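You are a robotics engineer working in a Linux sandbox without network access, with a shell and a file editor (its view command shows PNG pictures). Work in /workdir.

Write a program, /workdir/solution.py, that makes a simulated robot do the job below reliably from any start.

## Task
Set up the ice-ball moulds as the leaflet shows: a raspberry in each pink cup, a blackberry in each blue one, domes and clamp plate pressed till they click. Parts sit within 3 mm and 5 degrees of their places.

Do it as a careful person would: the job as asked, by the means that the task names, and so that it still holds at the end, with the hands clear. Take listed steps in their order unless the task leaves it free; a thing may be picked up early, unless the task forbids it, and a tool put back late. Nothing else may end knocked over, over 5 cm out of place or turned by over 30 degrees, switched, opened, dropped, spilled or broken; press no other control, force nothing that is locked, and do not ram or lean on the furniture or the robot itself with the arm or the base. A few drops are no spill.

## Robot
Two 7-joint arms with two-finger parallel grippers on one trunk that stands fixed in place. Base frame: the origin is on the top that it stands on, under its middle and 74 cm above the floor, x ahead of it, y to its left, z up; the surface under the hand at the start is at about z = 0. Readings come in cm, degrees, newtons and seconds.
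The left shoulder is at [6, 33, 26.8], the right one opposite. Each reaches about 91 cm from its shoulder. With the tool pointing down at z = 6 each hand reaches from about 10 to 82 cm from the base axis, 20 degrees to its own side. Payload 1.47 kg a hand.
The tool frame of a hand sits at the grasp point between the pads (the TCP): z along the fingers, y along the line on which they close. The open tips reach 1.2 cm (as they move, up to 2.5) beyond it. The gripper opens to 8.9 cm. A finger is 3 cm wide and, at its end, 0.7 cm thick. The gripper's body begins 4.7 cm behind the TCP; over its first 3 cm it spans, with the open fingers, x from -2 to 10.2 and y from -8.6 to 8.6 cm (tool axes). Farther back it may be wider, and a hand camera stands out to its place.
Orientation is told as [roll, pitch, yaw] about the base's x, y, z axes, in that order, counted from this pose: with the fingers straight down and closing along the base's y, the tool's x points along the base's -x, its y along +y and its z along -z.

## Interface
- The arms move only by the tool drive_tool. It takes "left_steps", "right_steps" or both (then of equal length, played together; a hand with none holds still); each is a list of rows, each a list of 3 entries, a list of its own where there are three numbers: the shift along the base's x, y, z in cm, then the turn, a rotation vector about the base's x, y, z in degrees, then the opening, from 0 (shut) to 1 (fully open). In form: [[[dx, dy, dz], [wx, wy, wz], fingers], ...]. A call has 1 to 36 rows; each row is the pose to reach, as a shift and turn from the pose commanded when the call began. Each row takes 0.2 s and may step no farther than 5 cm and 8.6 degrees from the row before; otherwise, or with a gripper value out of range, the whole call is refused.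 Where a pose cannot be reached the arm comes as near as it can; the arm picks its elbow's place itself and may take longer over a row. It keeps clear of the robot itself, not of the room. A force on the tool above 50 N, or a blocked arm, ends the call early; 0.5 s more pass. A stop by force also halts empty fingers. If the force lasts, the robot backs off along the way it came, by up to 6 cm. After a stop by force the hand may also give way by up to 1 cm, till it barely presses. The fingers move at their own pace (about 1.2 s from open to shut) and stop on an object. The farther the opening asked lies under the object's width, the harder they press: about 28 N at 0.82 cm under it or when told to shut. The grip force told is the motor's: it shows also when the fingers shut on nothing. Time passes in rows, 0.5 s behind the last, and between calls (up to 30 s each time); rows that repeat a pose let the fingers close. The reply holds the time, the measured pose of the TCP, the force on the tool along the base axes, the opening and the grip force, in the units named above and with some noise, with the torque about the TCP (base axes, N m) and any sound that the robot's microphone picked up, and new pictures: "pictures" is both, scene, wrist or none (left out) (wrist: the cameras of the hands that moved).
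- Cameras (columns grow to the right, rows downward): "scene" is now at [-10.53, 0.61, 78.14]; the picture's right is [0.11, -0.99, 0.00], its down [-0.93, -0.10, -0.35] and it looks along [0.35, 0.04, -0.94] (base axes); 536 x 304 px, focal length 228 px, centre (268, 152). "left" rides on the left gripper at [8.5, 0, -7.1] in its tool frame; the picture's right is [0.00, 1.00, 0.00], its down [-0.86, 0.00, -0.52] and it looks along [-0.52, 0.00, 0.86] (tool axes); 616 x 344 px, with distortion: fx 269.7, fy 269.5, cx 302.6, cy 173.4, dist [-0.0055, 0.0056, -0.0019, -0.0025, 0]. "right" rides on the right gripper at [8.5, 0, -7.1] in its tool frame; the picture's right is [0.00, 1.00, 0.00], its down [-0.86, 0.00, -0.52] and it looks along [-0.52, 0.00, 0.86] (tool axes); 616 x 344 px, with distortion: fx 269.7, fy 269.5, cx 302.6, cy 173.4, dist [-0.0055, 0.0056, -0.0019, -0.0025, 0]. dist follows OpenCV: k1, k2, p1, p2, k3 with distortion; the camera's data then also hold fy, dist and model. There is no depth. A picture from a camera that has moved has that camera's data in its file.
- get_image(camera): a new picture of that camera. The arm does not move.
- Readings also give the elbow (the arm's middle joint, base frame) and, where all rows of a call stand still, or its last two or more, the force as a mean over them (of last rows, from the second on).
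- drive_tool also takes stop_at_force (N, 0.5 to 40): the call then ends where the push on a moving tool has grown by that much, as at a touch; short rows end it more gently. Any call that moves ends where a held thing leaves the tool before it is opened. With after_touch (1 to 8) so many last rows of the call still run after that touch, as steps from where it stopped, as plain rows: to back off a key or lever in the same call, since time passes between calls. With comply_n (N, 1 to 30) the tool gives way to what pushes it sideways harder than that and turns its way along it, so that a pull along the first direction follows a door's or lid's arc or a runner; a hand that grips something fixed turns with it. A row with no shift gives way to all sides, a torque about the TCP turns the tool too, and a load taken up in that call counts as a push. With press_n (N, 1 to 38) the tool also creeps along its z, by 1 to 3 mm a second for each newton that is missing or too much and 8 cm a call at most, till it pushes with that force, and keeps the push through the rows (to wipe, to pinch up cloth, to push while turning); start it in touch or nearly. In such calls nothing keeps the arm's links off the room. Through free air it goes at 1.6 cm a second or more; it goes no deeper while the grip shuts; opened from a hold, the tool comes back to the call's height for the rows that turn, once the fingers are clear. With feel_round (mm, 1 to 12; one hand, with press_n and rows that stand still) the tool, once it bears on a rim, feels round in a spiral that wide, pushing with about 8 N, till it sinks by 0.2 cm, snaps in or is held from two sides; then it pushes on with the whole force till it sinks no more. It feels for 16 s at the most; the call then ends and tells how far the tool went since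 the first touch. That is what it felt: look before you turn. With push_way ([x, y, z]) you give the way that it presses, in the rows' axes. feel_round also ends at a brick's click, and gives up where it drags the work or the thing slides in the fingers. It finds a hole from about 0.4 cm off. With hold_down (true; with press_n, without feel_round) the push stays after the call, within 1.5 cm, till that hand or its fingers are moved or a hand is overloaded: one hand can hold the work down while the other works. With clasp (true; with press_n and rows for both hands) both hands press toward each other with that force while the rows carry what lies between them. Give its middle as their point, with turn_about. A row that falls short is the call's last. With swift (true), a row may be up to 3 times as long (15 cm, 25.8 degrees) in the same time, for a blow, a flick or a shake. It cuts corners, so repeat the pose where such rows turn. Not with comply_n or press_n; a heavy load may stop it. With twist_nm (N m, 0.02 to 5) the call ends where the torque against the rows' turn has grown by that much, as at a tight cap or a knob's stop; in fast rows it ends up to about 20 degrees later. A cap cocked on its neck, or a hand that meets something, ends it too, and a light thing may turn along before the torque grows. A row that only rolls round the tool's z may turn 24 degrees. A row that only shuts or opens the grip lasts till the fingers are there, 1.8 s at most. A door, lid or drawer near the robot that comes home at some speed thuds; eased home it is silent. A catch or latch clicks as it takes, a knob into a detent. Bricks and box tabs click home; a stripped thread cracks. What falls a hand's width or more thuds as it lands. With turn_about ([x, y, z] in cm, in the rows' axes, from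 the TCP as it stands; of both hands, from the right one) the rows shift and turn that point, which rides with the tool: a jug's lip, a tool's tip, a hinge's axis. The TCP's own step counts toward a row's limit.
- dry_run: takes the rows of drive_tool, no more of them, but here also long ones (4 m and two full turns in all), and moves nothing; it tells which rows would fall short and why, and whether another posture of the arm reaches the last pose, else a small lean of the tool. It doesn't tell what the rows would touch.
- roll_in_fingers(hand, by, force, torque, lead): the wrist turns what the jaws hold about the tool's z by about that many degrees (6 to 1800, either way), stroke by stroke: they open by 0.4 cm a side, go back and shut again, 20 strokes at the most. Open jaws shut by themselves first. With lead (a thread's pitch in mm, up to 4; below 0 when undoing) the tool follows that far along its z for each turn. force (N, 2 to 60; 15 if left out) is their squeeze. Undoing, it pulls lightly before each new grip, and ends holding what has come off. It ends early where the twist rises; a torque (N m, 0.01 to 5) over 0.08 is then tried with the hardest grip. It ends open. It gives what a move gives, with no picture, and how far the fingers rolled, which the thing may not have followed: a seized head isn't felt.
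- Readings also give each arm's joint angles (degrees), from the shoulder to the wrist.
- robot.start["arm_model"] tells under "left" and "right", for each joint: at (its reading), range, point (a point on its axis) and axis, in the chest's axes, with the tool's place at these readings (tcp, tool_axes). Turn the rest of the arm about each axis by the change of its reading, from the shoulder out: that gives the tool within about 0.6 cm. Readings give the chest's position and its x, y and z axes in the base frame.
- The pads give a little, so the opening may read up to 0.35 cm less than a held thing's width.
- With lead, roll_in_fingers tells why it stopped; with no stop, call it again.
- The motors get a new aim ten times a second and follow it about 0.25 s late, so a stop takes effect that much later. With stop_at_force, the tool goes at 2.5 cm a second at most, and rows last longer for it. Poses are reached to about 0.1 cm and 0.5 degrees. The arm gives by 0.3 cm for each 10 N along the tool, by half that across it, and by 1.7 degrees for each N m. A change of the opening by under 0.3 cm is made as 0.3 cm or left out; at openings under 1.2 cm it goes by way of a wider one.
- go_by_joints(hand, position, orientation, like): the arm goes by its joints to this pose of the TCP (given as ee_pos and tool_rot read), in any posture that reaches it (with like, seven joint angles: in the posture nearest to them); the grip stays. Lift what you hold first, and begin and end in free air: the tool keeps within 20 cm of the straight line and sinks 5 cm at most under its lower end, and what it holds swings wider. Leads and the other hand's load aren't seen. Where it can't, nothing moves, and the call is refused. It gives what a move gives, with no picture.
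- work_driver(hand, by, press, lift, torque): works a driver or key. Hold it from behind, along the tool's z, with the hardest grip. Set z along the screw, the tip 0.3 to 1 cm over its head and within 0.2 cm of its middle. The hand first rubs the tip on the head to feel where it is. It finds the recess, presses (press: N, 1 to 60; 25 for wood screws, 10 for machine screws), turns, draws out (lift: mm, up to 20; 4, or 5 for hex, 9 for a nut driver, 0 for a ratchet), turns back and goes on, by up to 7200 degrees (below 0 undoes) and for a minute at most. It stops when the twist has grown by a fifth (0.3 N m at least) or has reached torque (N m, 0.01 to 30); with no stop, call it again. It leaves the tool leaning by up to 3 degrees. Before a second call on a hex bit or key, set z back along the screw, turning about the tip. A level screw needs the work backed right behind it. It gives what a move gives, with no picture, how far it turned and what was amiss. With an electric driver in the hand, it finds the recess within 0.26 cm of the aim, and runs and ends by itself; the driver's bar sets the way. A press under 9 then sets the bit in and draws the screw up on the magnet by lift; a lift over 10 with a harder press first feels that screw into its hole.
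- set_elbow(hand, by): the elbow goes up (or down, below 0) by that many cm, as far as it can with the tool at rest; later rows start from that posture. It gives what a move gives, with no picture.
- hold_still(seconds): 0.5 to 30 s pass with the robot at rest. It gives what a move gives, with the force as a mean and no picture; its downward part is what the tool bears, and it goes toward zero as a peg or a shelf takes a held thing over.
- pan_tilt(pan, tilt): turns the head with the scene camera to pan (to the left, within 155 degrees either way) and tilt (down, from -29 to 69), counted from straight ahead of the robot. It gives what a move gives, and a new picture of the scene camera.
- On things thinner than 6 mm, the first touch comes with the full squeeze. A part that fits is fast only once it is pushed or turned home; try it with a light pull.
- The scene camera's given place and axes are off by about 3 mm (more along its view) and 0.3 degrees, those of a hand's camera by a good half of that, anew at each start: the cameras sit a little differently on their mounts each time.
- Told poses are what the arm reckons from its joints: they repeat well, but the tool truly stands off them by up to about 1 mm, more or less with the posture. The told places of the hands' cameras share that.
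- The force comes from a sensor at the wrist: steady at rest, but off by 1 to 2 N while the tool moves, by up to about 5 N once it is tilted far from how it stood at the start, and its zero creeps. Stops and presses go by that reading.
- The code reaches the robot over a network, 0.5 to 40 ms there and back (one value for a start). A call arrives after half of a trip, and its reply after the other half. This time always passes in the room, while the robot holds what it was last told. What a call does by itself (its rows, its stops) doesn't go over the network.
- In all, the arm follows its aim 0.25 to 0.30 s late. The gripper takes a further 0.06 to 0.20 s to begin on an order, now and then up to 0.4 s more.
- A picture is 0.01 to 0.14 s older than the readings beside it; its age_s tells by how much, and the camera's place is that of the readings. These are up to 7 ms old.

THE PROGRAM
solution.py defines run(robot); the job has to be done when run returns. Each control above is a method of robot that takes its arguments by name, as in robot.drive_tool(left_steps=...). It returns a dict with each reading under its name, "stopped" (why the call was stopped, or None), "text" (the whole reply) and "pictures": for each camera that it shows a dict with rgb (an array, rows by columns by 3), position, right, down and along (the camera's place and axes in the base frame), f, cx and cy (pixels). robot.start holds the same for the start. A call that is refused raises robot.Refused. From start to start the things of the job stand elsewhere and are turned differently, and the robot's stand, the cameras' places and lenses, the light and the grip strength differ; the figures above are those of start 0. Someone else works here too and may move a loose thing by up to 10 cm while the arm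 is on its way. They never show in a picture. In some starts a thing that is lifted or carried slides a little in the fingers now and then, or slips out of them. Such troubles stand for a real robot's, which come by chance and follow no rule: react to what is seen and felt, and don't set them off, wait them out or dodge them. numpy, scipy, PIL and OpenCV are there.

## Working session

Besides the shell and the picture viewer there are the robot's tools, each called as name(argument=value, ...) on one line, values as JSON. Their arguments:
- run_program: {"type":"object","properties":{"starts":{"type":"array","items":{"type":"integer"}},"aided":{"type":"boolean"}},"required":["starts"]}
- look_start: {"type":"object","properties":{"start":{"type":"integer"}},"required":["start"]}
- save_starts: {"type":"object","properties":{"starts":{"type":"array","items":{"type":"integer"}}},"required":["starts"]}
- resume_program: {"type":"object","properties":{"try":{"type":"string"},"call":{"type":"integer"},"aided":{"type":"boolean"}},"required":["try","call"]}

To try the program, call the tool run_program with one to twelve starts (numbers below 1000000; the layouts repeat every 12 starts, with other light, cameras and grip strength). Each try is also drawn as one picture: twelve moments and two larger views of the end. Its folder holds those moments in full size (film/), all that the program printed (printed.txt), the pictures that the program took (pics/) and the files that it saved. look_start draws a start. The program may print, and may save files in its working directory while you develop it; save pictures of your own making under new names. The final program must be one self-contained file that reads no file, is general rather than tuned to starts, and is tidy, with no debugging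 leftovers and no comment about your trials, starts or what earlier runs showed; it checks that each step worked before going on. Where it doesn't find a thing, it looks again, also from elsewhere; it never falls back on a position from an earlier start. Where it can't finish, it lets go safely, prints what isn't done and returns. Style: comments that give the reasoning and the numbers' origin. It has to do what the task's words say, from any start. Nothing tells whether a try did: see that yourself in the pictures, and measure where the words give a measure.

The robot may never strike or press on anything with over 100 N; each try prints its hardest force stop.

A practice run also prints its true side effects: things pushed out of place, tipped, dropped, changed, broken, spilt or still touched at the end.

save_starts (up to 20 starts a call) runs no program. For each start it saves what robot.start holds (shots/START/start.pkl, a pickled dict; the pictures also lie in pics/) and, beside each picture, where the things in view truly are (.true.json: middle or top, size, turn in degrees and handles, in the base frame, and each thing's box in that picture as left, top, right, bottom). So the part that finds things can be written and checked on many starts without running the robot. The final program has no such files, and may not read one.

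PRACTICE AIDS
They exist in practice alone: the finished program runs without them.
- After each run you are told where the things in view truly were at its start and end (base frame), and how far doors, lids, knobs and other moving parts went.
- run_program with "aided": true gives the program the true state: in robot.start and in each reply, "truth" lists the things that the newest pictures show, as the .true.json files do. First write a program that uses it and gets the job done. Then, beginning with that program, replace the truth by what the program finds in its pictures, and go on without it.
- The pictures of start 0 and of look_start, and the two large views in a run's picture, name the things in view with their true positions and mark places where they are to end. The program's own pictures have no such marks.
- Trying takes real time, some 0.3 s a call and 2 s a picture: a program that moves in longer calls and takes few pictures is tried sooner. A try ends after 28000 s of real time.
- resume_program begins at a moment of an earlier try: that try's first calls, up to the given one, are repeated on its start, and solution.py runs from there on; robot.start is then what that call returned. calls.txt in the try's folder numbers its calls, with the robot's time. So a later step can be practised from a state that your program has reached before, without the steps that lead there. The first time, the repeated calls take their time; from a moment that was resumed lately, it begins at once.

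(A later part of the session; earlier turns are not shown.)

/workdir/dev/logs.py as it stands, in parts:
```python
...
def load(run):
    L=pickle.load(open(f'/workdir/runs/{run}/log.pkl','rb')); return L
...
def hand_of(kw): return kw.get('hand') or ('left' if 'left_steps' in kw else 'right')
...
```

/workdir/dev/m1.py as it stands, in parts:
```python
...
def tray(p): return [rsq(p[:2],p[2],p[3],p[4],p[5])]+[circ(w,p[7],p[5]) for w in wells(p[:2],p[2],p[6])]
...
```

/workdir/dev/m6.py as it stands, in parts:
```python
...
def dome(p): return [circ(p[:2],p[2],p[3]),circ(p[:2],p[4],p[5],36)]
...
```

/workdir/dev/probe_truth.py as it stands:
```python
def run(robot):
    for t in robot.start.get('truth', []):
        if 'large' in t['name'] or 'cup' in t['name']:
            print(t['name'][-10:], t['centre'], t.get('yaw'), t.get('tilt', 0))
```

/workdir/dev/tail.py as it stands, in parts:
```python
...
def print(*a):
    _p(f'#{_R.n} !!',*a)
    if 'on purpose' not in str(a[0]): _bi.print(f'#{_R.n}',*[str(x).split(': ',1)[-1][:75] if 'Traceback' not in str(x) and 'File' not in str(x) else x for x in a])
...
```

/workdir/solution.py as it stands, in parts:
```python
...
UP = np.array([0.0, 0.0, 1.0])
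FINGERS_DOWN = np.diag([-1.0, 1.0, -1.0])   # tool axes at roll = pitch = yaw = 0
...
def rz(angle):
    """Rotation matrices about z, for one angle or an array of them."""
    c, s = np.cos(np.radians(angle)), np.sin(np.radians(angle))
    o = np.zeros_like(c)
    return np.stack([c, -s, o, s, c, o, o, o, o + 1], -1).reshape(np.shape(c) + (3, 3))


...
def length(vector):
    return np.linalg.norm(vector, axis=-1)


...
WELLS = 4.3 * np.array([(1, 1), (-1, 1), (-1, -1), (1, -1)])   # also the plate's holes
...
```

```bash
cd /workdir && cp dev/final_055.py solution.py
cat > dev/q15.py <<'EOF'
"""dome against cup at the last look before it goes in: total offset and its parts (tool x, y)"""
exec(open('dev/logs.py').read().split("if __name__=='__main__' and len")[0])
import glob,re
rows=[]
for run in sorted(g for a in sys.argv[1:] for g in glob.glob(f'runs/{a}_*')):
    try: L=load(run[5:])
    except Exception: continue
    D=open(run+'/detail.txt').read()
    for m in re.finditer(r'#(\d+) gentle dome (\w+) over (\S+)',D):
        n=int(m[1]); k=n-2
        if isinstance(L[k][2],str) or not L[k][2].get('pictures'): continue
        h=hand_of(L[n][1]); r=L[k][2]; P=np.array(r[h+'_ee_pos'])
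        A=Rotation.from_euler('xyz',r[h+'_tool_rot'],degrees=True).as_matrix()@FINGERS_DOWN
        goal=np.array(L[n-1][2][h+'_ee_pos'])+L[n][1][h+'_steps'][-1][0]
        def near(r,name,P):
            c=[t for t in r['truth'] if name in t['name']]
            t=min(c,key=lambda t:length((np.array(t['centre'])-P)[:2])) if c else None
            return t if t and (name=='tray' or length((np.array(t['centre'])-P)[:2])<3) else None
        Q=P+2.5*A[:,2]; dome=near(r,'dome',Q); tray=near(r,'tray',Q)
        cup=near(r,'cup',Q)
        if not(dome and cup and tray): continue
        wells=np.array(tray['centre'])[:2]+WELLS@rz(float(tray['yaw']))[:2,:2].T
        well=wells[length(wells-cup['centre'][:2]).argmin()]
        d=np.array(dome['centre'])[:2]+(goal-P)[:2]
        j=next(j for j in range(n,len(L)) if not isinstance(L[j][2],str) and L[j][2].get('pictures'))
        b0=next((b for i in range(k,k-60,-1) if not isinstance(L[i][2],str) and L[i][2].get('pictures') and (b:=near(L[i][2],'large',Q))),None); b1=near(L[j][2],'large',Q)
        F=np.array([np.cross(A[:,1],UP),A[:,1]])[:,:2]
        rows.append(dict(run=run[5:],n=n,tilt=round(np.degrees(np.arcsin(A[2,0]))/5)*5,dc=F@(d-cup['centre'][:2]),dw=F@(d-well),cw=F@(cup['centre'][:2]-well),over=float(m[3]),t0=b0 and b0.get('tilt',0),t1=b1 and b1.get('tilt',0),kind=cup['name'][:4]))
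if __name__=='__main__':
    print(len(rows))
    for key in('dc','dw','cw'):
        X=np.array([r[key] for r in rows]); X=X[length(X)<.8]; print(key,'mean',X.mean(0).round(3),'sd',X.std(0).round(3),'hist',np.histogram(length(X),[0,.05,.1,.15,.2,.25,.3,.8])[0])
    for t in sorted({r['tilt'] for r in rows}):
        X=np.array([r['dc'] for r in rows if r['tilt']==t]); X=X[length(X)<.8]; print('tilt',t,len(X),X.mean(0).round(2),X.std(0).round(2))
    print('berry seen after',sum(r['t1'] is not None for r in rows))
    for r in rows:
        if length(r['dc'])>.24 or r['over']>.4 or (r['t1'] is not None and r['t0'] is not None and abs(r['t1']-r['t0'])>8): print(r['run'],r['n'],r['kind'],r['tilt'],r['dc'].round(2),r['dw'].round(2),r['cw'].round(2),r['over'],r['t0'],r['t1'])
EOF
python3 dev/q15.py 035 037 045 051 053 054 056 2>&1 | tail -70
```

```text
293
dc mean [-0.028 -0.004] sd [0.081 0.091] hist [ 59 100  66  42  12  13   1]
dw mean [-0.025  0.006] sd [0.066 0.083] hist [ 57 110  81  35   8   2   0]
cw mean [0.004 0.01 ] sd [0.078 0.075] hist [ 37 125  82  43   5   1   0]
tilt -15 41 [-0.06  0.01] [0.08 0.1 ]
tilt 0 208 [-0.03 -0.01] [0.08 0.09]
tilt 15 17 [-0.05 -0.04] [0.08 0.12]
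tilt 30 16 [-0.02 -0.01] [0.07 0.09]
tilt 45 11 [0.09 0.02] [0.1  0.08]
berry seen after 292
035_start36 278 blue -15 [-0.23  0.19] [-0.17  0.14] [ 0.06 -0.06] 0.1 0 0
035_start36 303 pink 0 [-0.07  0.15] [-0.11  0.05] [-0.04 -0.1 ] 0.77 0 0
035_start40 301 pink 15 [-0.07 -0.29] [-0.14 -0.17] [-0.07  0.12] 0.12 0 0
035_start41 311 blue 0 [-0.11  0.04] [-0.03  0.02] [ 0.08 -0.02] 0.11 64 73
035_start45 395 blue 45 [0.24 0.03] [0.15 0.01] [-0.09 -0.01] 0.12 50 16
035_start46 280 blue -15 [-0.22 -0.13] [-0.11 -0.02] [0.11 0.11] 0.12 0 0
035_start47 314 blue -15 [-0.09 -0.08] [0.06 0.06] [0.15 0.14] 0.13 40 51
037_start52 284 blue 0 [0.07 0.05] [ 0.12 -0.06] [ 0.05 -0.12] 0.81 0 1
037_start52 289 blue 0 [-0.05  0.19] [0.1  0.09] [ 0.15 -0.09] 0.72 1 1
037_start52 294 blue 0 [-0.18  0.21] [0.06 0.14] [ 0.25 -0.07] 0.62 1 None
037_start59 242 pink 0 [-0.06 -0.25] [-0.02 -0.18] [0.04 0.07] 0.11 0 0
045_start60 337 blue 0 [-0.07  0.06] [-0.05  0.09] [0.01 0.03] 0.15 64 81
045_start61 260 pink 0 [ 0.05 -0.27] [-0.05 -0.15] [-0.1   0.12] 0.14 0 0
045_start67 327 pink -15 [-0.11  0.28] [-0.12  0.16] [-0.01 -0.12] 0.13 0 0
051_start86 292 blue 0 [-0.13 -0.22] [-0.04 -0.1 ] [0.09 0.11] 0.18 0 0
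051_start87 321 blue 0 [-0.13  0.28] [-0.08  0.12] [ 0.04 -0.16] 0.13 0 0
051_start88 307 pink 15 [-0.02 -0.28] [ 0.01 -0.11] [0.02 0.18] 0.12 0 0
051_start93 379 blue 45 [ 0.26 -0.06] [ 0.19 -0.08] [-0.07 -0.01] 0.12 0 0
051_start94 270 blue 0 [-0.08  0.26] [-0.02  0.23] [ 0.06 -0.04] 0.13 0 0
053_start104 344 blue 15 [-0.11  0.15] [0.01 0.09] [ 0.12 -0.06] 0.16 64 94
053_start105 290 blue 0 [0.03 0.01] [-0.05  0.02] [-0.09  0.01] 0.88 0 0
053_start105 295 blue 0 [0.03 0.05] [-0.07 -0.08] [-0.11 -0.13] 0.85 0 0
053_start105 300 blue 0 [-0.04  0.01] [ 0.02 -0.01] [ 0.05 -0.01] 0.73 0 0
053_start105 324 blue 0 [-0.   -0.04] [ 0.05 -0.03] [0.05 0.  ] 0.63 0 0
053_start105 329 blue 0 [-0.06  0.04] [ 0.02 -0.1 ] [ 0.07 -0.14] 0.57 0 0
053_start106 270 pink 0 [ 0.02 -0.22] [-0.02 -0.16] [-0.04  0.06] 0.13 64 94
053_start106 314 pink -15 [-0.05 -0.03] [-0.04  0.03] [0.02 0.07] 0.13 64 78
054_start110 370 blue 0 [ 0.15 -0.13] [ 0.   -0.06] [-0.14  0.08] 0.69 0 0
054_start111 282 pink 0 [ 0.1  -0.28] [ 0.12 -0.19] [0.02 0.09] 0.12 0 0
054_start113 369 blue 30 [-0.01 -0.13] [-0.06  0.01] [-0.05  0.15] 0.68 0 3
054_start113 374 blue 30 [-0.14  0.06] [ 0.01 -0.03] [ 0.16 -0.09] 0.61 3 4
054_start113 379 blue 30 [-0.12  0.13] [0.03 0.04] [ 0.16 -0.09] 0.51 4 0
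054_start96 282 pink 0 [ 0.03 -0.04] [0.04 0.1 ] [0.01 0.14] 0.77 0 3
054_start96 287 pink 0 [-0.12 -0.08] [0.03 0.09] [0.15 0.17] 0.72 3 1
054_start96 292 pink 0 [-0.12 -0.02] [0.06 0.01] [0.18 0.03] 0.68 1 0
054_start96 340 blue 0 [ 0.22 -0.09] [ 0.13 -0.06] [-0.1   0.04] 0.12 0 0
056_start126 302 pink 0 [ 0.15 -0.25] [ 0.01 -0.17] [-0.15  0.08] 0.14 0 0
056_start126 376 blue 45 [0.24 0.07] [0.1  0.06] [-0.14 -0.01] 0.13 0 0
056_start127 280 pink 0 [-0.1 -0.2] [-0.09 -0.14] [0.   0.06] 0.7 0 0
```

```bash
cd /workdir && sed -n '/^class View/,/^class Room/p' dev/final_055.py; sed -n '/^def level_freedoms/,/^def fit_on_side/p' dev/final_055.py; sed -n '/^class Map/,/def obstacles/p' dev/final_055.py; grep -n "^def \|^class " dev/final_055.py | sed -n 20,70p
```

```text
class View:
    """A picture, and the place and axes of the camera that took it."""

    def __init__(self, picture, eye, axes, error):
        """`error` is how far off the camera's pose may put a thing on the table."""
        self.eye, self.axes, self.error = eye, axes, error
        self.rgb = picture['rgb'].astype(np.float32)
        self.size = np.array(self.rgb.shape[1::-1])
        self.focal = np.array([picture['f'], picture.get('fy', picture['f'])])
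        self.centre = np.array([picture['cx'], picture['cy']]) - 0.5   # counted from pixel middles
        self.distortion = np.array(picture.get('dist', np.zeros(5)))
        self.cover = np.full(self.rgb.shape[:2], np.inf, np.float32)
        # For edges: lightness and two colour differences, to be divided by the light around.
        smooth = cv2.GaussianBlur(self.rgb, (0, 0), 0.7)
        self.tones = smooth @ np.float32([[1 / 3, 1, -0.7], [1 / 3, -1, -0.7], [1 / 3, 0, 1.4]])
        self.light = cv2.GaussianBlur(self.tones[..., 0], (0, 0), 4) + 25
        dy, dx = np.gradient(cv2.GaussianBlur(self.tones, (0, 0), 1.2), axis=(0, 1))
        self.slopes = np.dstack([(a * b).sum(-1) / self.light ** 2
                                 for a, b in ((dx, dx), (dx, dy), (dy, dy))])
        self.logs = np.log(smooth + 6)
        self.colours = {}

    def project(self, points):
        local = (points - self.eye) @ self.axes
        x, y = (np.clip(local[..., k] / np.maximum(local[..., 2], 0.05), -3, 3) for k in (0, 1))
        k1, k2, p1, p2, k3 = self.distortion
        r = np.minimum(x * x + y * y, 2.5)   # the lens's formula holds only within the picture
        swell = 1 + r * (k1 + r * (k2 + r * k3))
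        return np.stack([x * swell + 2 * p1 * x * y + p2 * (r + 2 * x * x),
                         y * swell + 2 * p2 * x * y + p1 * (r + 2 * y * y)],
                        -1) * self.focal + self.centre

    def scale(self, point):
        """Pixels per cm at a point."""
        return self.focal[0] / length(point - self.eye)

    def hide(self, hulls, wholly=False):
        """Notes where convex bodies cover what lies behind them, or wholly, the picture."""
        for hull in hulls:
            if ((hull - self.eye) @ self.axes[:, 2]).max() > 1:
                mask = np.zeros(self.cover.shape, np.uint8)
                corners = cv2.convexHull(np.int32(np.round(self.project(hull))))
                cv2.fillConvexPoly(mask, corners, 1)
                cv2.polylines(mask, [corners], True, 1, 4)
                near = 0 if wholly else length(hull - self.eye).min()
                np.minimum(self.cover, near, out=self.cover, where=mask > 0)

    def sample(self, image, pixels):
        column, row = (np.clip(pixels[..., k] + 0.5, 0, self.size[k] - 1).astype(int)
                       for k in (0, 1))
        return image[row, column]

    def shows(self, points, pixels=None):
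        """Which points lie in the picture and are not covered."""
        pixels = self.project(points) if pixels is None else pixels
        return (((pixels > 3) & (pixels < self.size - 4)).all(-1)
                & (self.sample(self.cover, pixels) > length(points - self.eye)))

    def tell_colours(self, ground):
        """Soft masks of the colours, given points that lie mostly on bare wood."""
        tint = self.logs[..., ::2] - self.logs[..., 1:2]   # red and blue against green
        pixels = self.project(ground[self.shows(ground)])
        pixels = pixels[self.sample(self.rgb, pixels).max(-1) < 245]   # glare has lost its colour
        # Under neutral light the wood is at (0.26, -0.33), but a cast may move it by 0.3.  Nothing
        # on the table is yellower, so the search for it begins with the yellowest twentieth.
        seen = np.vstack([self.sample(tint, pixels), (0.26, -0.33)])
        wood = seen[np.argsort(seen[:, 1])[len(seen) // 20]]
        for within in (0.15, 0.1):
            near = seen[length(seen - wood) < within]
            wood = np.median(near, 0) if len(near) else wood
        red, blue = np.moveaxis(tint - wood.astype(np.float32), -1, 0)
        # From there, white is at (-0.25, 0.28), a dome (-0.18, 0.21), pink (0.22, 0.42),
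        # blue (-0.4, 0.75), teal (-0.9, 0.22) and a raspberry (0.9, 0.38).
        pale, warm = 0.75 * blue - 0.66 * red, 0.75 * red + 0.66 * blue
        grey = ramp(np.abs(warm), 0.24, 0.14)
        self.colours = {
            'wood': ramp(np.hypot(red, blue), 0.2, 0.1),
            'pale': ramp(pale, 0.07, 0.24) * ramp(pale, 0.65, 0.5) * grey,
            'pink': ramp(warm, 0.14, 0.3) * ramp(red, -0.02, 0.1) * ramp(red, 0.95, 0.75),
            'blue': ramp(blue + warm, 0.38, 0.62) * ramp(red, 0.06, -0.04),
            'teal': ramp(red, -0.38, -0.55) * ramp(blue, 0.6, 0.45),
            'red': ramp(red - 0.6 * blue, 0.05, 0.4) * ramp(red, 0.15, 0.4)}
        # The tray is whiter than the glare on the wood, and may hold cups.
        self.colours['tray'] = np.maximum.reduce([self.colours['pale'] * ramp(pale, 0.15, 0.28),
                                                  self.colours['pink'], self.colours['blue']])
        # Black is what is much darker than the brightest around it, and has no colour.
        light = self.logs[..., 0]
        reach = int(np.clip(3 * self.scale(self.eye * (1, 1, 0)), 9, 75)) | 1
        around = cv2.morphologyEx(light, cv2.MORPH_CLOSE, np.ones((reach, reach), np.uint8))
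        self.colours['black'] = (ramp(around - light, 0.3, 0.7) * ramp(red, 0.3, 0.1)
                                 * ramp(pale, 0.7, 0.55) * ramp(pale, 0.02, 0.12))

    def share(self, colour, points):
        """How much of the colour the points show, and which of them show at all."""
        pixels = self.project(points)
        return self.sample(self.colours[colour], pixels), self.shows(points, pixels)


COLOURS = {'tray': 'tray', 'pink cup': 'pink', 'blue cup': 'blue', 'raspberry': 'red',
           'blackberry': 'black', 'dome': 'pale', 'clamp plate': 'teal'}


class Room:
def level_freedoms(span, turn=0):
    """Shifts along the table, and a turn about the vertical if one is given."""
    return [(span, 0, 0, 0, 0, 0), (0, span, 0, 0, 0, 0)] + [(0, 0, 0, 0, 0, turn)] * bool(turn)


# ---------------------------------------------------------------------------------------------
# The robot: readings, short straight moves, moves by the joints, and pictures.

class Body:

    def __init__(self, robot):
        self.robot, self.readings = robot, robot.start
        self.arms = {hand: Arm(robot.start, hand) for hand in HANDS}
        self.asked = {hand: self.width(hand) for hand in HANDS}
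        self.clicks = 0
        # Each hand's camera: its place and axes in the tool frame, and how surely that is known.
        self.mounts, self.sureness = {}, {hand: 0 for hand in HANDS}
        for hand in HANDS:
            (place, tool), (eye, axes) = self.pose(hand), told_pose(robot.start['pictures'][hand])
            self.mounts[hand] = (eye - place) @ tool, tool.T @ axes

    def note(self, reply):
        self.readings = reply
        self.clicks += any(sound in str(reply.get('heard')) for sound in ('snap', 'click'))
        return reply

    def pose(self, hand):
        angles = Rotation.from_euler('xyz', self.readings[hand + '_tool_rot'], degrees=True)
        return np.array(self.readings[hand + '_ee_pos']), angles.as_matrix() @ FINGERS_DOWN

    def joints(self, hand):
        return np.array(self.readings[hand + '_joint angles'])

    def width(self, hand):
        return self.readings[hand + '_gripper_width']

    def squeeze(self, hand):
        return self.readings[hand + '_finger_force']

    def force(self, hand):
        return np.array(self.readings[hand + '_ft_force'])

    def drive(self, hand, place=None, axes=None, width=None, rest=0, step=2.5, **options):
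        """Goes straight to a pose, `step` in a row, and rests there for so many rows.

        Returns why the call was stopped, or None.
        """
        here, now = self.pose(hand)
        shift = np.zeros(3) if place is None else place - here
        turn = Rotation.from_matrix(np.eye(3) if axes is None else axes @ now.T)
        turn = turn.as_rotvec(degrees=True)
        if width is not None:
            self.asked[hand] = width
        opening = float(np.clip(self.asked[hand] / FULL_WIDTH, 0, 1))
        count = int(min(max(length(shift) / step, length(turn) / 6), 28)) + 1
        rows = [[(share * shift).tolist(), (share * turn).tolist(), opening]
                for share in np.minimum(np.arange(1, count + rest + 1) / count, 1)]
        try:
            return self.note(self.robot.drive_tool(**{hand + '_steps': rows}, **options))['stopped']
        except self.robot.Refused as refusal:
            raise Trouble(f'a move of the {hand} hand was refused: {refusal}') from refusal

    def swing(self, hand, goal):
        """Goes along the straight joint line toward a posture, as far as one call can.

        Returns the posture that was aimed at, or None if even a short step is refused.
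        """
        start = self.joints(hand)
        line = np.linspace(start, goal, 17)
        places, axes = self.arms[hand].tool(line)
        # The robot takes such a move only if the tool neither strays nor sinks much, and it may
        # lose the posture where the wrist goes through its stretched position, or a long way.
        strays = length(places - np.linspace(places[0], places[-1], 17)).max()
        sinks = places[[0, -1], 2].min() - places[:, 2].min()
        flips = start[5] * goal[5] < 0 or np.abs(goal - start)[4:6].max() > 70
        short = np.abs(goal - start).max() < 12
        if not short and (strays > 15 or sinks > 3.5 or flips):
            return self.swing(hand, line[8])
        angles = Rotation.from_matrix(axes[-1] @ FINGERS_DOWN).as_euler('xyz', degrees=True)
        try:
            reply = self.robot.go_by_joints(hand=hand, position=places[-1].tolist(),
                                            orientation=angles.tolist(), like=goal.tolist())
        except self.robot.Refused:
            return None if short else self.swing(hand, line[8])
        if self.note(reply)['stopped']:
            raise Trouble(f'the {hand} arm was stopped on its way: {reply["stopped"]}')
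        return goal

    def hand_view(self, hand):
        """The hand camera's picture of the last reply.

        The camera sits some 2 mm off its told place, which is all the play that a cup has in its
        well.  The open fingers, whose place is known, show where it really sits.
        """
        (place, tool), (eye, axes) = self.pose(hand), self.mounts[hand]
        view = View(self.readings['pictures'][hand], place + tool @ eye, tool @ axes, 0.1)
        if self.width(hand) > FULL_WIDTH - 0.05 and self.sureness[hand] < 0.9:
            fingers, share = fit(view, [Thing('fingers', place, tool)], [], 0.6 * np.eye(6)[:3])
            if share > max(self.sureness[hand], 0.5):
                view.eye = view.eye + place - fingers.place
                self.mounts[hand], self.sureness[hand] = ((view.eye - place) @ tool, axes), share
        return view

    def view(self, camera, room):
        """The camera's picture of the last reply, with robot and leaflet marked as cover."""
        if camera in HANDS:
            view = self.hand_view(camera)
        else:
            picture = self.readings['pictures'][camera]
            view = View(picture, *told_pose(picture), 0.7)
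        hulls = [drum_hull(drum) for drum in MAST[:-1]]
        for hand, arm in self.arms.items():
            place, axes = self.pose(hand)
            balls = arm.balls(self.joints(hand), self.width(hand)) + (0, 0, 0, 0.8)
            if hand == camera:   # of its own hand, a camera sees only the fingers
                balls = balls[:sum(map(len, arm.links[:5]))]
            hulls += [ball_hull(ball, view.eye) for ball in balls]
            hulls += [place + hull @ axes.T for hull in finger_hulls(self.width(hand))]
            hulls += [drum_hull(drum) for drum in arm.foot]
        view.hide(hulls + ([room.leaflet_hull()] if room.leaflet else []))
        view.tell_colours(room.ground)
        return view


# ---------------------------------------------------------------------------------------------
# What is where.  Things may be moved at any time, so every picture corrects the map.

TRAY_SURE = 0.4   # the share of its edges that has to show for the tray to count as seen
LOST = 1.5        # the doubt about the place of a tray that has to be searched for


def outranks(old, new):
    """Whether a known thing is to be believed rather than a new sighting in its place."""
    if old.kind == new.kind:
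        return old.doubt < new.doubt and length(old.place - new.place) < 2 * new.doubt + 0.3
    # Shadows and highlights on a part can look like a smaller one.
    return old.score + 0.2 * np.sign(old.shape.spot[1] - new.shape.spot[1]) > new.score


class Map:

    def __init__(self):
        self.room = Room()
        self.tray = None
        self.laid = []         # the parts that are set up, with poses in the tray's frame
        self.loose = []
        self.fumbled = set()   # the kinds of which a part has escaped the fingers
        self.mistaken = []     # places at which a closer look did not find the expected part

    def seated(self, part):
        """A part with its pose in the tray's frame, as it stands in the base frame."""
        return part.moved(self.tray.place + self.tray.axes @ part.place, self.tray.axes @ part.axes)

    def stack(self):
        """The tray and all that is in it."""
        return [self.tray] + [self.seated(part) for part in self.laid] if self.tray else []

    def edged_stack(self):
        """The stack's parts whose edges can be fitted; a dome hides the rim of its cup."""
        return [thing for thing in self.stack() if thing.shape in (TRAY, CUP, PLATE)]

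    def obstacles(self, but=None):
        return [drum + (0, 0, min(thing.doubt, 1.5), 0, 0) for thing in self.stack() + self.loose
                if thing is not but for drum in thing.drums('drums')]

    def of_kind(self, kind):
        return [thing for thing in self.loose if thing.kind == kind]

    def mistakes(self, thing):
        return sum(length(thing.place - place) < 3 for place in self.mistaken)

    def missing(self):
        kinds = [thing.kind for thing in self.stack() + self.loose]
        return [kind for kind, count in COUNTS.items() if kinds.count(kind) < count]

    def fit_tray(self, view, guess, span, turn):
        """The tray's pose near a guess, by its edges and those of what is in it."""
        known, self.tray = self.tray, guess
        things, domes = self.edged_stack(), [t for t in self.stack() if t.shape is DOME]
        self.tray = known
        tray, share = fit(view, things, drums_of(domes), level_freedoms(span, turn))
        tray.doubt = view.error + 0.4 / view.scale(tray.place)
        return tray, share

    def track_tray(self, view):
        """Follows the tray; returns whether this picture showed it."""
< truncated lines 290-900 >
...ble(f'no hand has room to bring a {seat.kind} to its place')
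        hand, thing, grip = choice
        self.hand, self.gape, self.trying = hand, thing.shape.gape, (hand, grip.posture)
        self.take(hand)
        body.drive(hand, width=self.gape)
        self.go(hand, grip.posture)

        part = self.sight(thing)
        turn = rz(wrapped(part.yaw - thing.yaw, 90) * bool(part.shape.slab or part.toppled))
        place, axes = part.place + turn @ (grip.place - thing.place), turn @ grip.axes
        way = np.linspace(station_place(place, axes), place, 4)
        postures, reached = body.arms[hand].solve(np.tile(body.joints(hand), (4, 1)), way, axes)
        if not reached.all() or self.grip_space(hand, part).slack(postures).min() < -0.3:
            raise Blocked(f'there is no room for the hand at the {part.kind}')
        body.drive(hand, way[0], axes)
        if self.lower(place, axes):
            self.map.fumbled.add(part.kind)
            raise Blocked(f'the hand was stopped on its way down to the {part.kind}')

        # Seen flat from between the fingers, its place is less exact than from above; still less
        # so if it has fallen and leans on something.
        between = part if part.toppled else self.pinpoint(self.picture(hand), part, 0.8)
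        play = 1.0 if part.kind in self.map.fumbled and part.shape is not BERRY else 0.5
        if not between or length(between.place - part.place) > play:
            raise Blocked(f'the {part.kind} is not between the fingers')
        if not self.close_on(part.shape):
            self.map.fumbled.add(part.kind)
            raise Blocked(f'the fingers did not close on the {part.kind} as they should')
        self.map.loose.remove(part)
        self.source = Station(0, grip.posture, place, axes), part
        self.held = in_frame(part, *body.pose(hand))
        self.held.place[1] = 0   # the fingers centre it
        self.rise()
        self.check_hold()

    def put_back(self):
        """Stands the held part on the table again.  Let go, it stands upright."""
        hand, (grip, part) = self.hand, self.source
        if part.kind in self.map.fumbled and part.shape is not BERRY:   # it may have lain badly
            grip, part = self.standing_room(hand, part, grip) or self.source
        self.take(hand)
        self.go(hand, grip.posture)
        self.body.drive(hand, station_place(grip.place, grip.axes), grip.axes)
        if self.lower(station_place(grip.place, grip.axes, 2), grip.axes):
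            raise Trouble(f'the place to put the {part.kind} back on is not free')
        self.lower(grip.place + 0.15 * UP, grip.axes, GENTLE)
        self.gape = self.held.shape.gape
        self.release()
        self.source = None
        self.map.loose.append(part)
        self.rise()

    # ----------------------------------------------------------------------------- setting down

    def measure_plate(self, view):
        """Measures how the held plate has slid and turned in the fingers."""
        place, axes = self.body.pose(self.hand)
        sink, shift = np.r_[UP, 0, 0, 0], np.r_[np.cross(axes[:, 1], UP), 0, 0, 0]
        spin, lean = np.r_[0, 0, 0, UP], np.r_[0, 0, 0, axes[:, 1]]
        found = from_frame(self.held, place, axes)
        for freedoms in ([0.8 * sink, 0.4 * shift, 9 * spin],
                         [0.2 * sink, 0.2 * shift, spin, 5 * lean]):
            found, share = fit(view, [found], [], freedoms)
        if share > 0.4:
            self.held = in_frame(found, place, axes)

    def aim(self, part):
        """Looks at the tray; returns the held part's seat and the tool's pose there."""
        view = self.picture(self.hand)
        self.check_hold()
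        if part.shape is PLATE:
            self.measure_plate(view)
        now = from_frame(self.held, *self.body.pose(self.hand))
        view.hide(now.hulls(), wholly=True)
        if not self.map.track_tray(view):
            self.map.tray.doubt = LOST
            raise Blocked('the tray is not to be seen under the hand')
        seat = self.map.seated(part)
        turn = wrapped(now.yaw - seat.yaw, 90) if part.shape is PLATE else 0
        return (seat, *carrying_pose(self.held, release_place(self.held, seat), rz(now.yaw - turn)))

    def carry(self, seat):
        """Takes the held part to a station over its seat."""
        hand = self.hand
        found = sorted(self.settings(hand, self.held, seat),
                       key=lambda station: station.cost_from(self.body.joints(hand)))
        if not found:
            self.trying = hand, self.source[0].posture
            raise Misfit(f'held as it is, the {seat.kind} cannot be brought to its place')
        self.trying = hand, found[0].posture
        self.take(hand)
        # A berry is not carried over the other cups: from a wrong one it could not be taken back.
        shunned = [(*cup.place[:2], 2.2, 0, 99) for cup in self.map.stack() if seat.shape is BERRY
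                   and cup.shape is CUP and length((cup.place - seat.place)[:2]) > 2]
        try:
            self.go(hand, found[0].posture, shunned=shunned)
        except Blocked:
            self.go(hand, found[0].posture)

    def enter(self, shape, place, axes, feel):
        """Lowers the held part the last bit, by touch; returns whether it has got in."""
        body, hand = self.body, self.hand
        if shape is BERRY:
            touched = self.lower(place, axes, GENTLE)
            if body.pose(hand)[0][2] > place[2] + 0.9:   # the fingers stand on the cup's rim
                return False
            if touched:
                body.drive(hand, body.pose(hand)[0] + 0.15 * UP)
            return True
        # A part that stops half as high as the rim or peg that it has to pass is caught on that.
        caught, clicks = place[2] + {CUP: 0.55, DOME: 0.4, PLATE: 0.6}[shape], body.clicks
        for _ in range(1 + (shape is CUP)):   # a cup that only brushed the rim then goes on
            if not self.lower(place - 0.4 * UP, axes, GENTLE):
                return False
            if body.pose(hand)[0][2] < caught:
                return True
        # A round part may then feel its way in.  The plate must not: it would push the domes over.
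        if feel and shape is not PLATE:
            body.drive(hand, rest=2, press_n=8, feel_round=4, push_way=[0, 0, -1])
            self.check_hold()
        return body.pose(hand)[0][2] < caught or body.clicks > clicks

    def set_down(self, part):
        body, hand, shape = self.body, self.hand, part.shape
        expected = self.map.seated(part)
        self.carry(expected)
        seat, place, axes = self.aim(part)
        if length(seat.place - expected.place) > 1.5:
            raise Trouble('the tray has been moved')
        body.drive(hand, np.r_[place[:2], body.pose(hand)[0][2]], axes)

        # It is aimed again from just above the rim, or the spouts, that it has to pass.
        hover = {CUP: 1.9, BERRY: 2.2, DOME: 1.5, PLATE: 2.7}[shape] * UP
        clicks = body.clicks
        for attempt in range(3):
            if self.lower(place + hover, axes):
                raise Misfit(f'the {part.kind} met something above its place')
            expected, (seat, place, axes) = seat, self.aim(part)
            if length(seat.place - expected.place) > 0.8:
                raise Trouble('the tray has been moved')
            self.lower(place + hover, axes)
            # Inside a cup the fingers open no more than they must.
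            self.gape = body.width(hand) + (0.35 if shape is BERRY else 1.3)
            # It feels only once: a part that has slid in the fingers may be in, and drag the tray.
            if self.enter(shape, place, axes, feel=attempt == 0):
                break
        else:
            raise Misfit(f'the {part.kind} does not go down into its place')
        if shape in (DOME, PLATE):
            self.press(clicks)
        self.release()
        if shape is BERRY:
            # Open fingers that rub on the bowl would lift the light cup, so they close again as
            # soon as they are above the berry's steep sides.
            body.drive(hand, body.pose(hand)[0] + 0.3 * UP)
            body.drive(hand, width=self.gape - 0.3, rest=1)
        self.rise()
        if not self.look_after(part, clicked=shape in (DOME, PLATE)):
            raise Trouble(f'the {part.kind} is not to be seen in its place')

    def press(self, clicks):
        """Presses the held part straight down, ever harder, until it clicks."""
        body, hand = self.body, self.hand
        unloaded = body.force(hand)
        for force in (10, 16, 22, 28, 33, 38, 38):
            if body.clicks > clicks:
                return
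            # Under load the arm bends sideways, 0.015 for each newton, and would drag the tray.
            sideways = (body.force(hand) - unloaded) * (1, 1, 0)
            body.drive(hand, body.pose(hand)[0] + 0.015 * sideways, rest=4, press_n=force,
                       push_way=[0, 0, -1])
        if body.clicks == clicks:
            raise Misfit(f'the {self.held.kind} did not click')

    def look_after(self, part, clicked=False, fallen=False):
        """Looks down from the hand that has just held the part; returns whether that is set up.

        A berry that has fallen into its cup is as it should be.  Anything else that has fallen
        counts as loose, to be taken again and set down properly.
        """
        self.body.drive(self.hand, width=FULL_WIDTH)
        view = self.picture(self.hand)
        if clicked or self.map.shows_seated(view, part):
            if not fallen or part.shape is BERRY:
                self.map.laid.append(part)
            elif part.shape is DOME:   # too pale to be found on the tray by its silhouette
                self.map.loose.append(replace(self.map.seated(part), perched=True))
        self.look(view)
        return part in self.map.laid

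    # ----------------------------------------------------------------------------- the steps

    def recover(self, trouble):
        """Gets the hand up and clear after a trouble, so that the step can start over."""
        if isinstance(trouble, Blocked):
            self.failed.append(self.trying)
        if self.held:
            with suppress(Trouble):
                self.check_hold()
        if not self.held and self.way_out is not None:
            self.release()
        self.rise()
        if self.held and isinstance(trouble, Misfit):
            self.put_back()

    def bring(self, part):
        """Does one step of the leaflet, starting over where something goes wrong."""
        trouble = None
        for _ in range(16):
            try:
                if trouble:
                    self.recover(trouble)
                if self.source and not self.held:   # it has left the fingers, right here
                    self.source = None
                    if self.look_after(part, fallen=True):
                        return
                self.find('tray')
                if not self.held:
                    self.find(part.kind)
                    self.pick(self.map.seated(part))
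                if self.held.stance != UPRIGHT:
                    raise Misfit(f'the {part.kind} has to be turned first')
                self.set_down(part)
                self.source = None
                return
            except NotFound:
                raise
            except Trouble as new:
                trouble = new
                print(f'{part.kind}: {trouble}')
        raise Trouble(f'the {part.kind} could not be put in its place')

    def leave(self):
        """Lets go of what is held, where it came from, and takes both hands clear."""
        with suppress(Trouble):
            self.recover(Misfit())
        for hand in HANDS if self.map.room.table else ():
            with suppress(Trouble):
                self.park(hand)


def leaflet_steps():
    """The parts in the leaflet's order, with their poses in the tray's frame.

    Seen from before the leaflet, pink is far right and near left, blue on the other diagonal.
    """
    layers = ((('pink cup', 'blue cup'), WELL_FLOOR), (('raspberry', 'blackberry'), BERRY_SEAT),
              (('dome', 'dome'), DOME_SEAT))
    return [Thing(kinds[well % 2], np.r_[WELLS[well], z]) for kinds, z in layers
            for well in range(4)] + [Thing('clamp plate', PLATE_SEAT * UP)]


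STEPS = leaflet_steps()


def run(robot):
    job = Job(robot)
    try:
        job.find_all()
        for part in STEPS:
            job.bring(part)
    except Trouble as trouble:
        left = ', '.join(part.kind for part in STEPS if part not in job.map.laid)
        print(f'Stopped, as {trouble}.  Not done: {left}.')
    job.leave()
class Map:

    def __init__(self):
        self.room = Room()
        self.tray = None
        self.laid = []         # the parts that are set up, with poses in the tray's frame
        self.loose = []
        self.fumbled = set()   # the kinds of which a part has escaped the fingers
        self.mistaken = []     # places at which a closer look did not find the expected part

    def seated(self, part):
        """A part with its pose in the tray's frame, as it stands in the base frame."""
        return part.moved(self.tray.place + self.tray.axes @ part.place, self.tray.axes @ part.axes)

    def stack(self):
        """The tray and all that is in it."""
        return [self.tray] + [self.seated(part) for part in self.laid] if self.tray else []

    def edged_stack(self):
        """The stack's parts whose edges can be fitted; a dome hides the rim of its cup."""
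        return [thing for thing in self.stack() if thing.shape in (TRAY, CUP, PLATE)]

    def obstacles(self, but=None):
282:def drums_of(things, which='drums'):
286:def hulls_of(things):
325:def tip_reach(width):
330:def finger_balls(width):
340:class Arm:
431:def drum_gaps(points, drums):
441:def ball_gaps(points, centres, radii):
448:def travel(a, b):
453:class Space:
494:class Route:
587:def finger_hulls(width):
597:def ball_hull(ball, eye):
602:def behind(points, eye, drums):
617:def told_pose(picture):
622:class View:
724:class Room:
832:def spots(view, room, kind, level):
854:def match(view, thing, rounds=3):
895:def candidates(view, room, kind, level=0, least=0.42):
911:def visible_edges(view, things):
920:def fit(view, things, blockers, freedoms):
970:def shows_bowl(view, cup):
984:def fit_on_side(view, thing, blockers):
996:def edge_normals(view, points, along):
1002:def edges_near(view, points, along, window):
1020:def level_freedoms(span, turn=0):
1028:class Body:
1151:def outranks(old, new):
1159:class Map:
1309:def load_balls(held):
1315:class Scout:
1521:def grip_pose(shape, yaw, tilt):
1534:def station_place(place, axes, height=RISE):
1539:def release_place(held, seat):
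1548:def carrying_pose(held, place, axes):
1554:def righting(part, grip):
1563:class Station:
1575:class Job(Scout):
2057:def leaflet_steps():
2071:def run(robot):
```

```bash
cd /workdir && cp dev/probe_truth.py solution.py && python3 - <<'EOF'
for s in (125,127):
    R=[l.split() for l in open(f'runs/055_start{s}/calls.txt')]
    t=[0]+[float(r[1]) for r in R]
    # runs of drive_tool between joint moves: (first call, count)
    out=[];n=0
    for i,r in enumerate(R+[['','','','x']],1):
        if r[3]=='drive_tool': n+=1
        else:
            if n>=5: out.append(f'{i-n}-{i-1}')
            n=0
    print(s,' '.join(out))
EOF
```

```text
125 68-73 76-88 90-95 97-109 115-122 138-143 151-160 169-174 177-187 194-214 223-234 244-262 265-277 283-307 310-322 328-346 352-364 366-371 373-386 388-393 395-406 414-419 421-434 436-441 443-455 462-467 469-482
127 21-26 28-38 41-46 50-61 67-72 76-86 88-93 96-106 110-124 129-141 147-164 167-179 183-202 204-216 222-243 247-259 263-268 270-283 285-290 292-304 306-311 313-323 330-335 339-351 356-361 363-376
```

resume_program(try="055_start127", call=259, aided=true)

```text
start 127: the program ran to its end; ended at 432 s after 0 calls; force stops 0; side effects: none; picture: runs/062_start127/film.png
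truly, at the start (base frame, cm): white mould tray middle [29.0, -7.6, 3.5], turned 79.0 degrees; pink mould cup middle [18.8, 36.1, 1.8], turned -120.0 degrees; large raspberry middle [24.0, 24.1, 1.6], turned -90.0 degrees; pink mould cup middle [11.2, -11.0, 1.8], turned -77.0 degrees; large raspberry middle [24.0, 18.9, 1.6], turned -40.0 degrees; blue mould cup middle [49.3, 8.8, 1.8], turned -68.0 degrees; large blackberry middle [29.2, 18.9, 1.6], turned 10.0 degrees; blue mould cup middle [3.4, 20.4, 1.8], turned -121.0 degrees; large blackberry middle [29.2, 24.1, 1.6], turned 60.0 degrees; frosted dome middle [25.7, -24.6, 2.3], turned 120.0 degrees; frosted dome middle [35.6, -23.8, 2.3], turned 171.0 degrees; frosted dome middle [36.2, -51.8, 2.3], turned -36.0 degrees; leaflet middle [59.1, -24.1, 13.3], turned -69.0 degrees; square berry dish middle [26.6, 21.5, 0.5], turned -90.0 degrees
truly, at the end (base frame, cm): white mould tray middle [29.0, -7.6, 3.5], turned 79.0 degrees; pink mould cup middle [25.6, -2.5, 2.2], turned 18.0 degrees; pink mould cup middle [32.4, -12.8, 2.2], turned -44.0 degrees; large raspberry middle [25.9, -2.7, 2.2], turned -81.0 degrees; blue mould cup middle [34.1, -4.3, 2.2], turned -79.0 degrees; large blackberry middle [24.1, -11.0, 2.3], turned 44.0 degrees; blue mould cup middle [24.1, -11.0, 2.2], turned -28.0 degrees; large blackberry middle [34.1, -4.3, 2.3], turned 32.0 degrees; frosted dome middle [25.7, -24.6, 2.3], turned 120.0 degrees; frosted dome middle [36.2, -51.8, 2.3], turned -36.0 degrees; square berry dish middle [26.6, 21.5, 0.5], turned -90.0 degrees; leaflet middle [59.1, -24.1, 13.3], turned -69.0 degrees
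 mould cup [25.6, -2.5, 2.2] 18.0 0
 raspberry [32.4, -12.8, 2.3] 140.0 0
 mould cup [32.4, -12.8, 2.2] -44.0 0
 raspberry [25.9, -2.7, 2.2] -81.0 64
 mould cup [34.1, -4.3, 2.2] -79.0 0
blackberry [24.1, -11.0, 2.3] 44.0 0
 mould cup [24.1, -11.0, 2.2] -28.0 0
blackberry [34.1, -4.3, 2.3] 32.0 0
```

resume_program(try="055_start125", call=364, aided=true)

```text
start 125: the program ran to its end; ended at 589 s after 0 calls; force stops 0; side effects: none; picture: runs/063_start125/film.png
truly, at the start (base frame, cm): white mould tray middle [29.7, -16.6, 3.5], turned -45.0 degrees; pink mould cup middle [14.8, -25.2, 1.8], turned 5.0 degrees; large raspberry middle [7.1, 14.1, 1.6], turned -44.0 degrees; pink mould cup middle [2.6, -12.0, 1.8], turned -49.0 degrees; large raspberry middle [10.8, 10.4, 1.6], turned 6.0 degrees; blue mould cup middle [12.0, -6.5, 1.8], turned 52.0 degrees; large blackberry middle [14.5, 14.1, 1.6], turned 56.0 degrees; blue mould cup middle [23.8, -2.9, 1.8], turned -52.0 degrees; large blackberry middle [10.8, 17.8, 1.6], turned 106.0 degrees; frosted dome middle [35.7, -31.9, 2.3], turned -115.0 degrees; frosted dome middle [25.1, -44.6, 2.3], turned 150.0 degrees; frosted dome middle [48.1, -32.3, 2.3], turned 147.0 degrees; frosted dome middle [53.5, -25.4, 2.3], turned 34.0 degrees; teal clamp plate middle [52.7, -54.7, 1.7], turned -80.0 degrees; leaflet middle [52.5, 5.0, 13.3], turned -36.0 degrees
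truly, at the end (base frame, cm): white mould tray middle [29.6, -16.6, 3.5], turned -45.0 degrees; pink mould cup middle [23.6, -16.7, 2.2], turned -49.0 degrees; large raspberry middle [35.6, -16.7, 2.3], turned 106.0 degrees; pink mould cup middle [35.5, -16.7, 2.2], turned 11.0 degrees; large raspberry middle [23.5, -16.7, 2.3], turned -38.0 degrees; blue mould cup middle [29.7, -22.8, 2.2], turned 21.0 degrees; large blackberry middle [29.7, -22.8, 2.3], turned -127.0 degrees; blue mould cup middle [29.5, -10.5, 2.2], turned 23.0 degrees; frosted dome middle [35.7, -31.9, 2.3], turned -115.0 degrees; frosted dome middle [25.1, -44.6, 2.3], turned 150.0 degrees; frosted dome middle [48.1, -32.3, 2.3], turned 147.0 degrees; frosted dome middle [53.5, -25.4, 2.3], turned 34.0 degrees; teal clamp plate middle [52.7, -54.7, 1.7], turned -80.0 degrees; leaflet middle [52.5, 5.0, 13.3], turned -36.0 degrees; square berry dish middle [10.8, 14.1, 0.5], turned -44.0 degrees
 mould cup [23.6, -16.7, 2.2] -49.0 0
 raspberry [35.6, -16.7, 2.3] 106.0 0
 mould cup [35.5, -16.7, 2.2] 11.0 0
 raspberry [23.5, -16.7, 2.3] -38.0 0
 mould cup [29.7, -22.8, 2.2] 21.0 0
blackberry [29.7, -22.8, 2.3] -127.0 0
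 mould cup [29.5, -10.5, 2.2] 23.0 0
blackberry [29.5, -10.5, 2.3] 67.0 0
```

resume_program(try="055_start125", call=434, aided=true)

```text
start 125: the program ran to its end; ended at 714 s after 0 calls; force stops 0; side effects: none; picture: runs/064_start125/film.png
truly, at the start (base frame, cm): white mould tray middle [29.7, -16.6, 3.5], turned -45.0 degrees; pink mould cup middle [14.8, -25.2, 1.8], turned 5.0 degrees; large raspberry middle [7.1, 14.1, 1.6], turned -44.0 degrees; pink mould cup middle [2.6, -12.0, 1.8], turned -49.0 degrees; large raspberry middle [10.8, 10.4, 1.6], turned 6.0 degrees; blue mould cup middle [12.0, -6.5, 1.8], turned 52.0 degrees; large blackberry middle [14.5, 14.1, 1.6], turned 56.0 degrees; blue mould cup middle [23.8, -2.9, 1.8], turned -52.0 degrees; large blackberry middle [10.8, 17.8, 1.6], turned 106.0 degrees; frosted dome middle [35.7, -31.9, 2.3], turned -115.0 degrees; frosted dome middle [25.1, -44.6, 2.3], turned 150.0 degrees; frosted dome middle [48.1, -32.3, 2.3], turned 147.0 degrees; frosted dome middle [53.5, -25.4, 2.3], turned 34.0 degrees; teal clamp plate middle [52.7, -54.7, 1.7], turned -80.0 degrees; leaflet middle [52.5, 5.0, 13.3], turned -36.0 degrees
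truly, at the end (base frame, cm): white mould tray middle [29.6, -16.6, 3.5], turned -45.0 degrees; pink mould cup middle [23.5, -16.7, 2.2], turned -48.0 degrees; pink mould cup middle [35.8, -16.6, 2.2], turned 11.0 degrees; large raspberry middle [23.5, -16.7, 2.3], turned -38.0 degrees; blue mould cup middle [29.7, -22.8, 2.2], turned 21.0 degrees; blue mould cup middle [29.7, -10.7, 2.2], turned 23.0 degrees; frosted dome middle [23.5, -16.7, 5.6], turned -145.0 degrees; frosted dome middle [25.1, -44.6, 2.3], turned 150.0 degrees; frosted dome middle [35.8, -16.6, 5.6], turned 177.0 degrees; frosted dome middle [29.7, -10.7, 5.6], turned 64.0 degrees; teal clamp plate middle [52.7, -54.7, 1.7], turned -80.0 degrees; square berry dish middle [10.8, 14.1, 0.5], turned -44.0 degrees; leaflet middle [52.5, 5.0, 13.3], turned -36.0 degrees
 mould cup [23.5, -16.7, 2.2] -48.0 0
 raspberry [35.8, -16.6, 2.3] 106.0 0
 mould cup [35.8, -16.6, 2.2] 11.0 0
 raspberry [23.5, -16.7, 2.3] -38.0 0
 mould cup [29.7, -22.8, 2.2] 21.0 0
blackberry [29.8, -22.8, 2.3] -127.0 0
 mould cup [29.7, -10.7, 2.2] 23.0 0
```

```bash
cd /workdir && cmp dev/probe_truth.py solution.py && echo probe in place
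```

```text
probe in place
```

resume_program(try="055_start125", call=482, aided=true)

```text
start 125: the program ran to its end; ended at 795 s after 0 calls; force stops 0; side effects: none; picture: runs/065_start125/film.png
truly, at the start (base frame, cm): white mould tray middle [29.7, -16.6, 3.5], turned -45.0 degrees; pink mould cup middle [14.8, -25.2, 1.8], turned 5.0 degrees; large raspberry middle [7.1, 14.1, 1.6], turned -44.0 degrees; pink mould cup middle [2.6, -12.0, 1.8], turned -49.0 degrees; large raspberry middle [10.8, 10.4, 1.6], turned 6.0 degrees; blue mould cup middle [12.0, -6.5, 1.8], turned 52.0 degrees; large blackberry middle [14.5, 14.1, 1.6], turned 56.0 degrees; blue mould cup middle [23.8, -2.9, 1.8], turned -52.0 degrees; large blackberry middle [10.8, 17.8, 1.6], turned 106.0 degrees; frosted dome middle [35.7, -31.9, 2.3], turned -115.0 degrees; frosted dome middle [25.1, -44.6, 2.3], turned 150.0 degrees; frosted dome middle [48.1, -32.3, 2.3], turned 147.0 degrees; frosted dome middle [53.5, -25.4, 2.3], turned 34.0 degrees; teal clamp plate middle [52.7, -54.7, 1.7], turned -80.0 degrees; leaflet middle [52.5, 5.0, 13.3], turned -36.0 degrees
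truly, at the end (base frame, cm): white mould tray middle [29.6, -16.6, 3.5], turned -45.0 degrees; pink mould cup middle [23.6, -16.7, 2.2], turned -48.0 degrees; large raspberry middle [35.9, -16.7, 2.3], turned 106.0 degrees; pink mould cup middle [35.8, -16.6, 2.2], turned 11.0 degrees; large raspberry middle [23.5, -16.7, 2.3], turned -38.0 degrees; blue mould cup middle [29.7, -22.8, 2.2], turned 21.0 degrees; large blackberry middle [29.7, -22.8, 2.3], turned -126.0 degrees; blue mould cup middle [29.7, -10.7, 2.2], turned 23.0 degrees; large blackberry middle [29.7, -10.7, 2.3], turned 68.0 degrees; frosted dome middle [23.6, -16.7, 5.6], turned -145.0 degrees; frosted dome middle [29.7, -22.8, 5.6], turned -179.0 degrees; frosted dome middle [35.8, -16.6, 5.6], turned 177.0 degrees; frosted dome middle [29.7, -10.7, 5.6], turned 64.0 degrees; teal clamp plate middle [29.7, -16.6, 7.8], turned -46.0 degrees; leaflet middle [52.5, 5.0, 13.3], turned -36.0 degrees; square berry dish middle [10.8, 14.1, 0.5], turned -44.0 degrees
 mould cup [23.6, -16.7, 2.2] -48.0 0
 raspberry [35.9, -16.7, 2.3] 106.0 0
 mould cup [35.8, -16.6, 2.2] 11.0 0
 raspberry [23.5, -16.7, 2.3] -38.0 0
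 mould cup [29.7, -22.8, 2.2] 21.0 0
blackberry [29.7, -22.8, 2.3] -126.0 0
 mould cup [29.7, -10.7, 2.2] 23.0 0
blackberry [29.7, -10.7, 2.3] 68.0 0
```

```bash
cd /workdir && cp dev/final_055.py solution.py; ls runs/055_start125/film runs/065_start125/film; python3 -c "
import cv2
for r in ('055','065'):
    im=cv2.imread(f'runs/{r}_start125/film.png'); print(im.shape)
"; diff <(head -482 runs/055_start125/calls.txt) <(head -482 runs/065_start125/calls.txt) | head -8; wc -l runs/065_start125/calls.txt; sed -n '469,483p' runs/055_start125/calls.txt | tr '\n' ';'
```

```text
runs/055_start125/film:
00_0s.png
01_21s.png
02_57s.png
03_97s.png
04_144s.png
05_202s.png
06_255s.png
07_354s.png
08_489s.png
09_605s.png
10_708s.png
11_798s.png

runs/065_start125/film:
00_711s.png
01_711s.png
02_751s.png
03_751s.png
04_751s.png
05_751s.png
06_792s.png
07_792s.png
08_792s.png
09_792s.png
10_795s.png
11_795s.png
(1000, 1280, 3)
(1000, 1280, 3)
434,482c434,482
< 434 713.0 s drive_tool
< 435 714.5 s go_by_joints
< 436 715.2 s drive_tool
< 437 716.1 s drive_tool
< 438 721.1 s drive_tool
< 439 721.8 s drive_tool
< 440 723.8 s drive_tool
482 runs/065_start125/calls.txt
469 774.3 s drive_tool;470 775.4 s drive_tool;471 776.3 s drive_tool;472 777.0 s drive_tool;473 778.7 s drive_tool;474 783.0 s drive_tool;475 784.5 s drive_tool;476 786.0 s drive_tool;477 787.6 s drive_tool;478 789.1 s drive_tool;479 791.5 s drive_tool;480 792.6 s drive_tool;481 794.2 s drive_tool;482 794.9 s drive_tool;483 797.9 s go_by_joints;
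```

```bash
cd /workdir && sed -n '432,437p;480,482p' runs/065_start125/calls.txt | tr '\n' ';'; echo; sed -n '432,437p' runs/055_start125/calls.txt | tr '\n' ';'; python3 -c "
import cv2,numpy as np
a=cv2.imread('runs/055_start125/film.png'); cv2.imwrite('view/a.png',a[520:])
"
```

```text
432 709.4 s drive_tool;433 710.1 s drive_tool;434 713.7 s drive_tool;435 715.2 s go_by_joints;436 715.9 s drive_tool;437 716.8 s drive_tool;480 793.1 s drive_tool;481 794.4 s drive_tool;482 795.2 s drive_tool;
432 709.4 s drive_tool;433 710.1 s drive_tool;434 713.0 s drive_tool;435 714.5 s go_by_joints;436 715.2 s drive_tool;437 716.1 s drive_tool;
```

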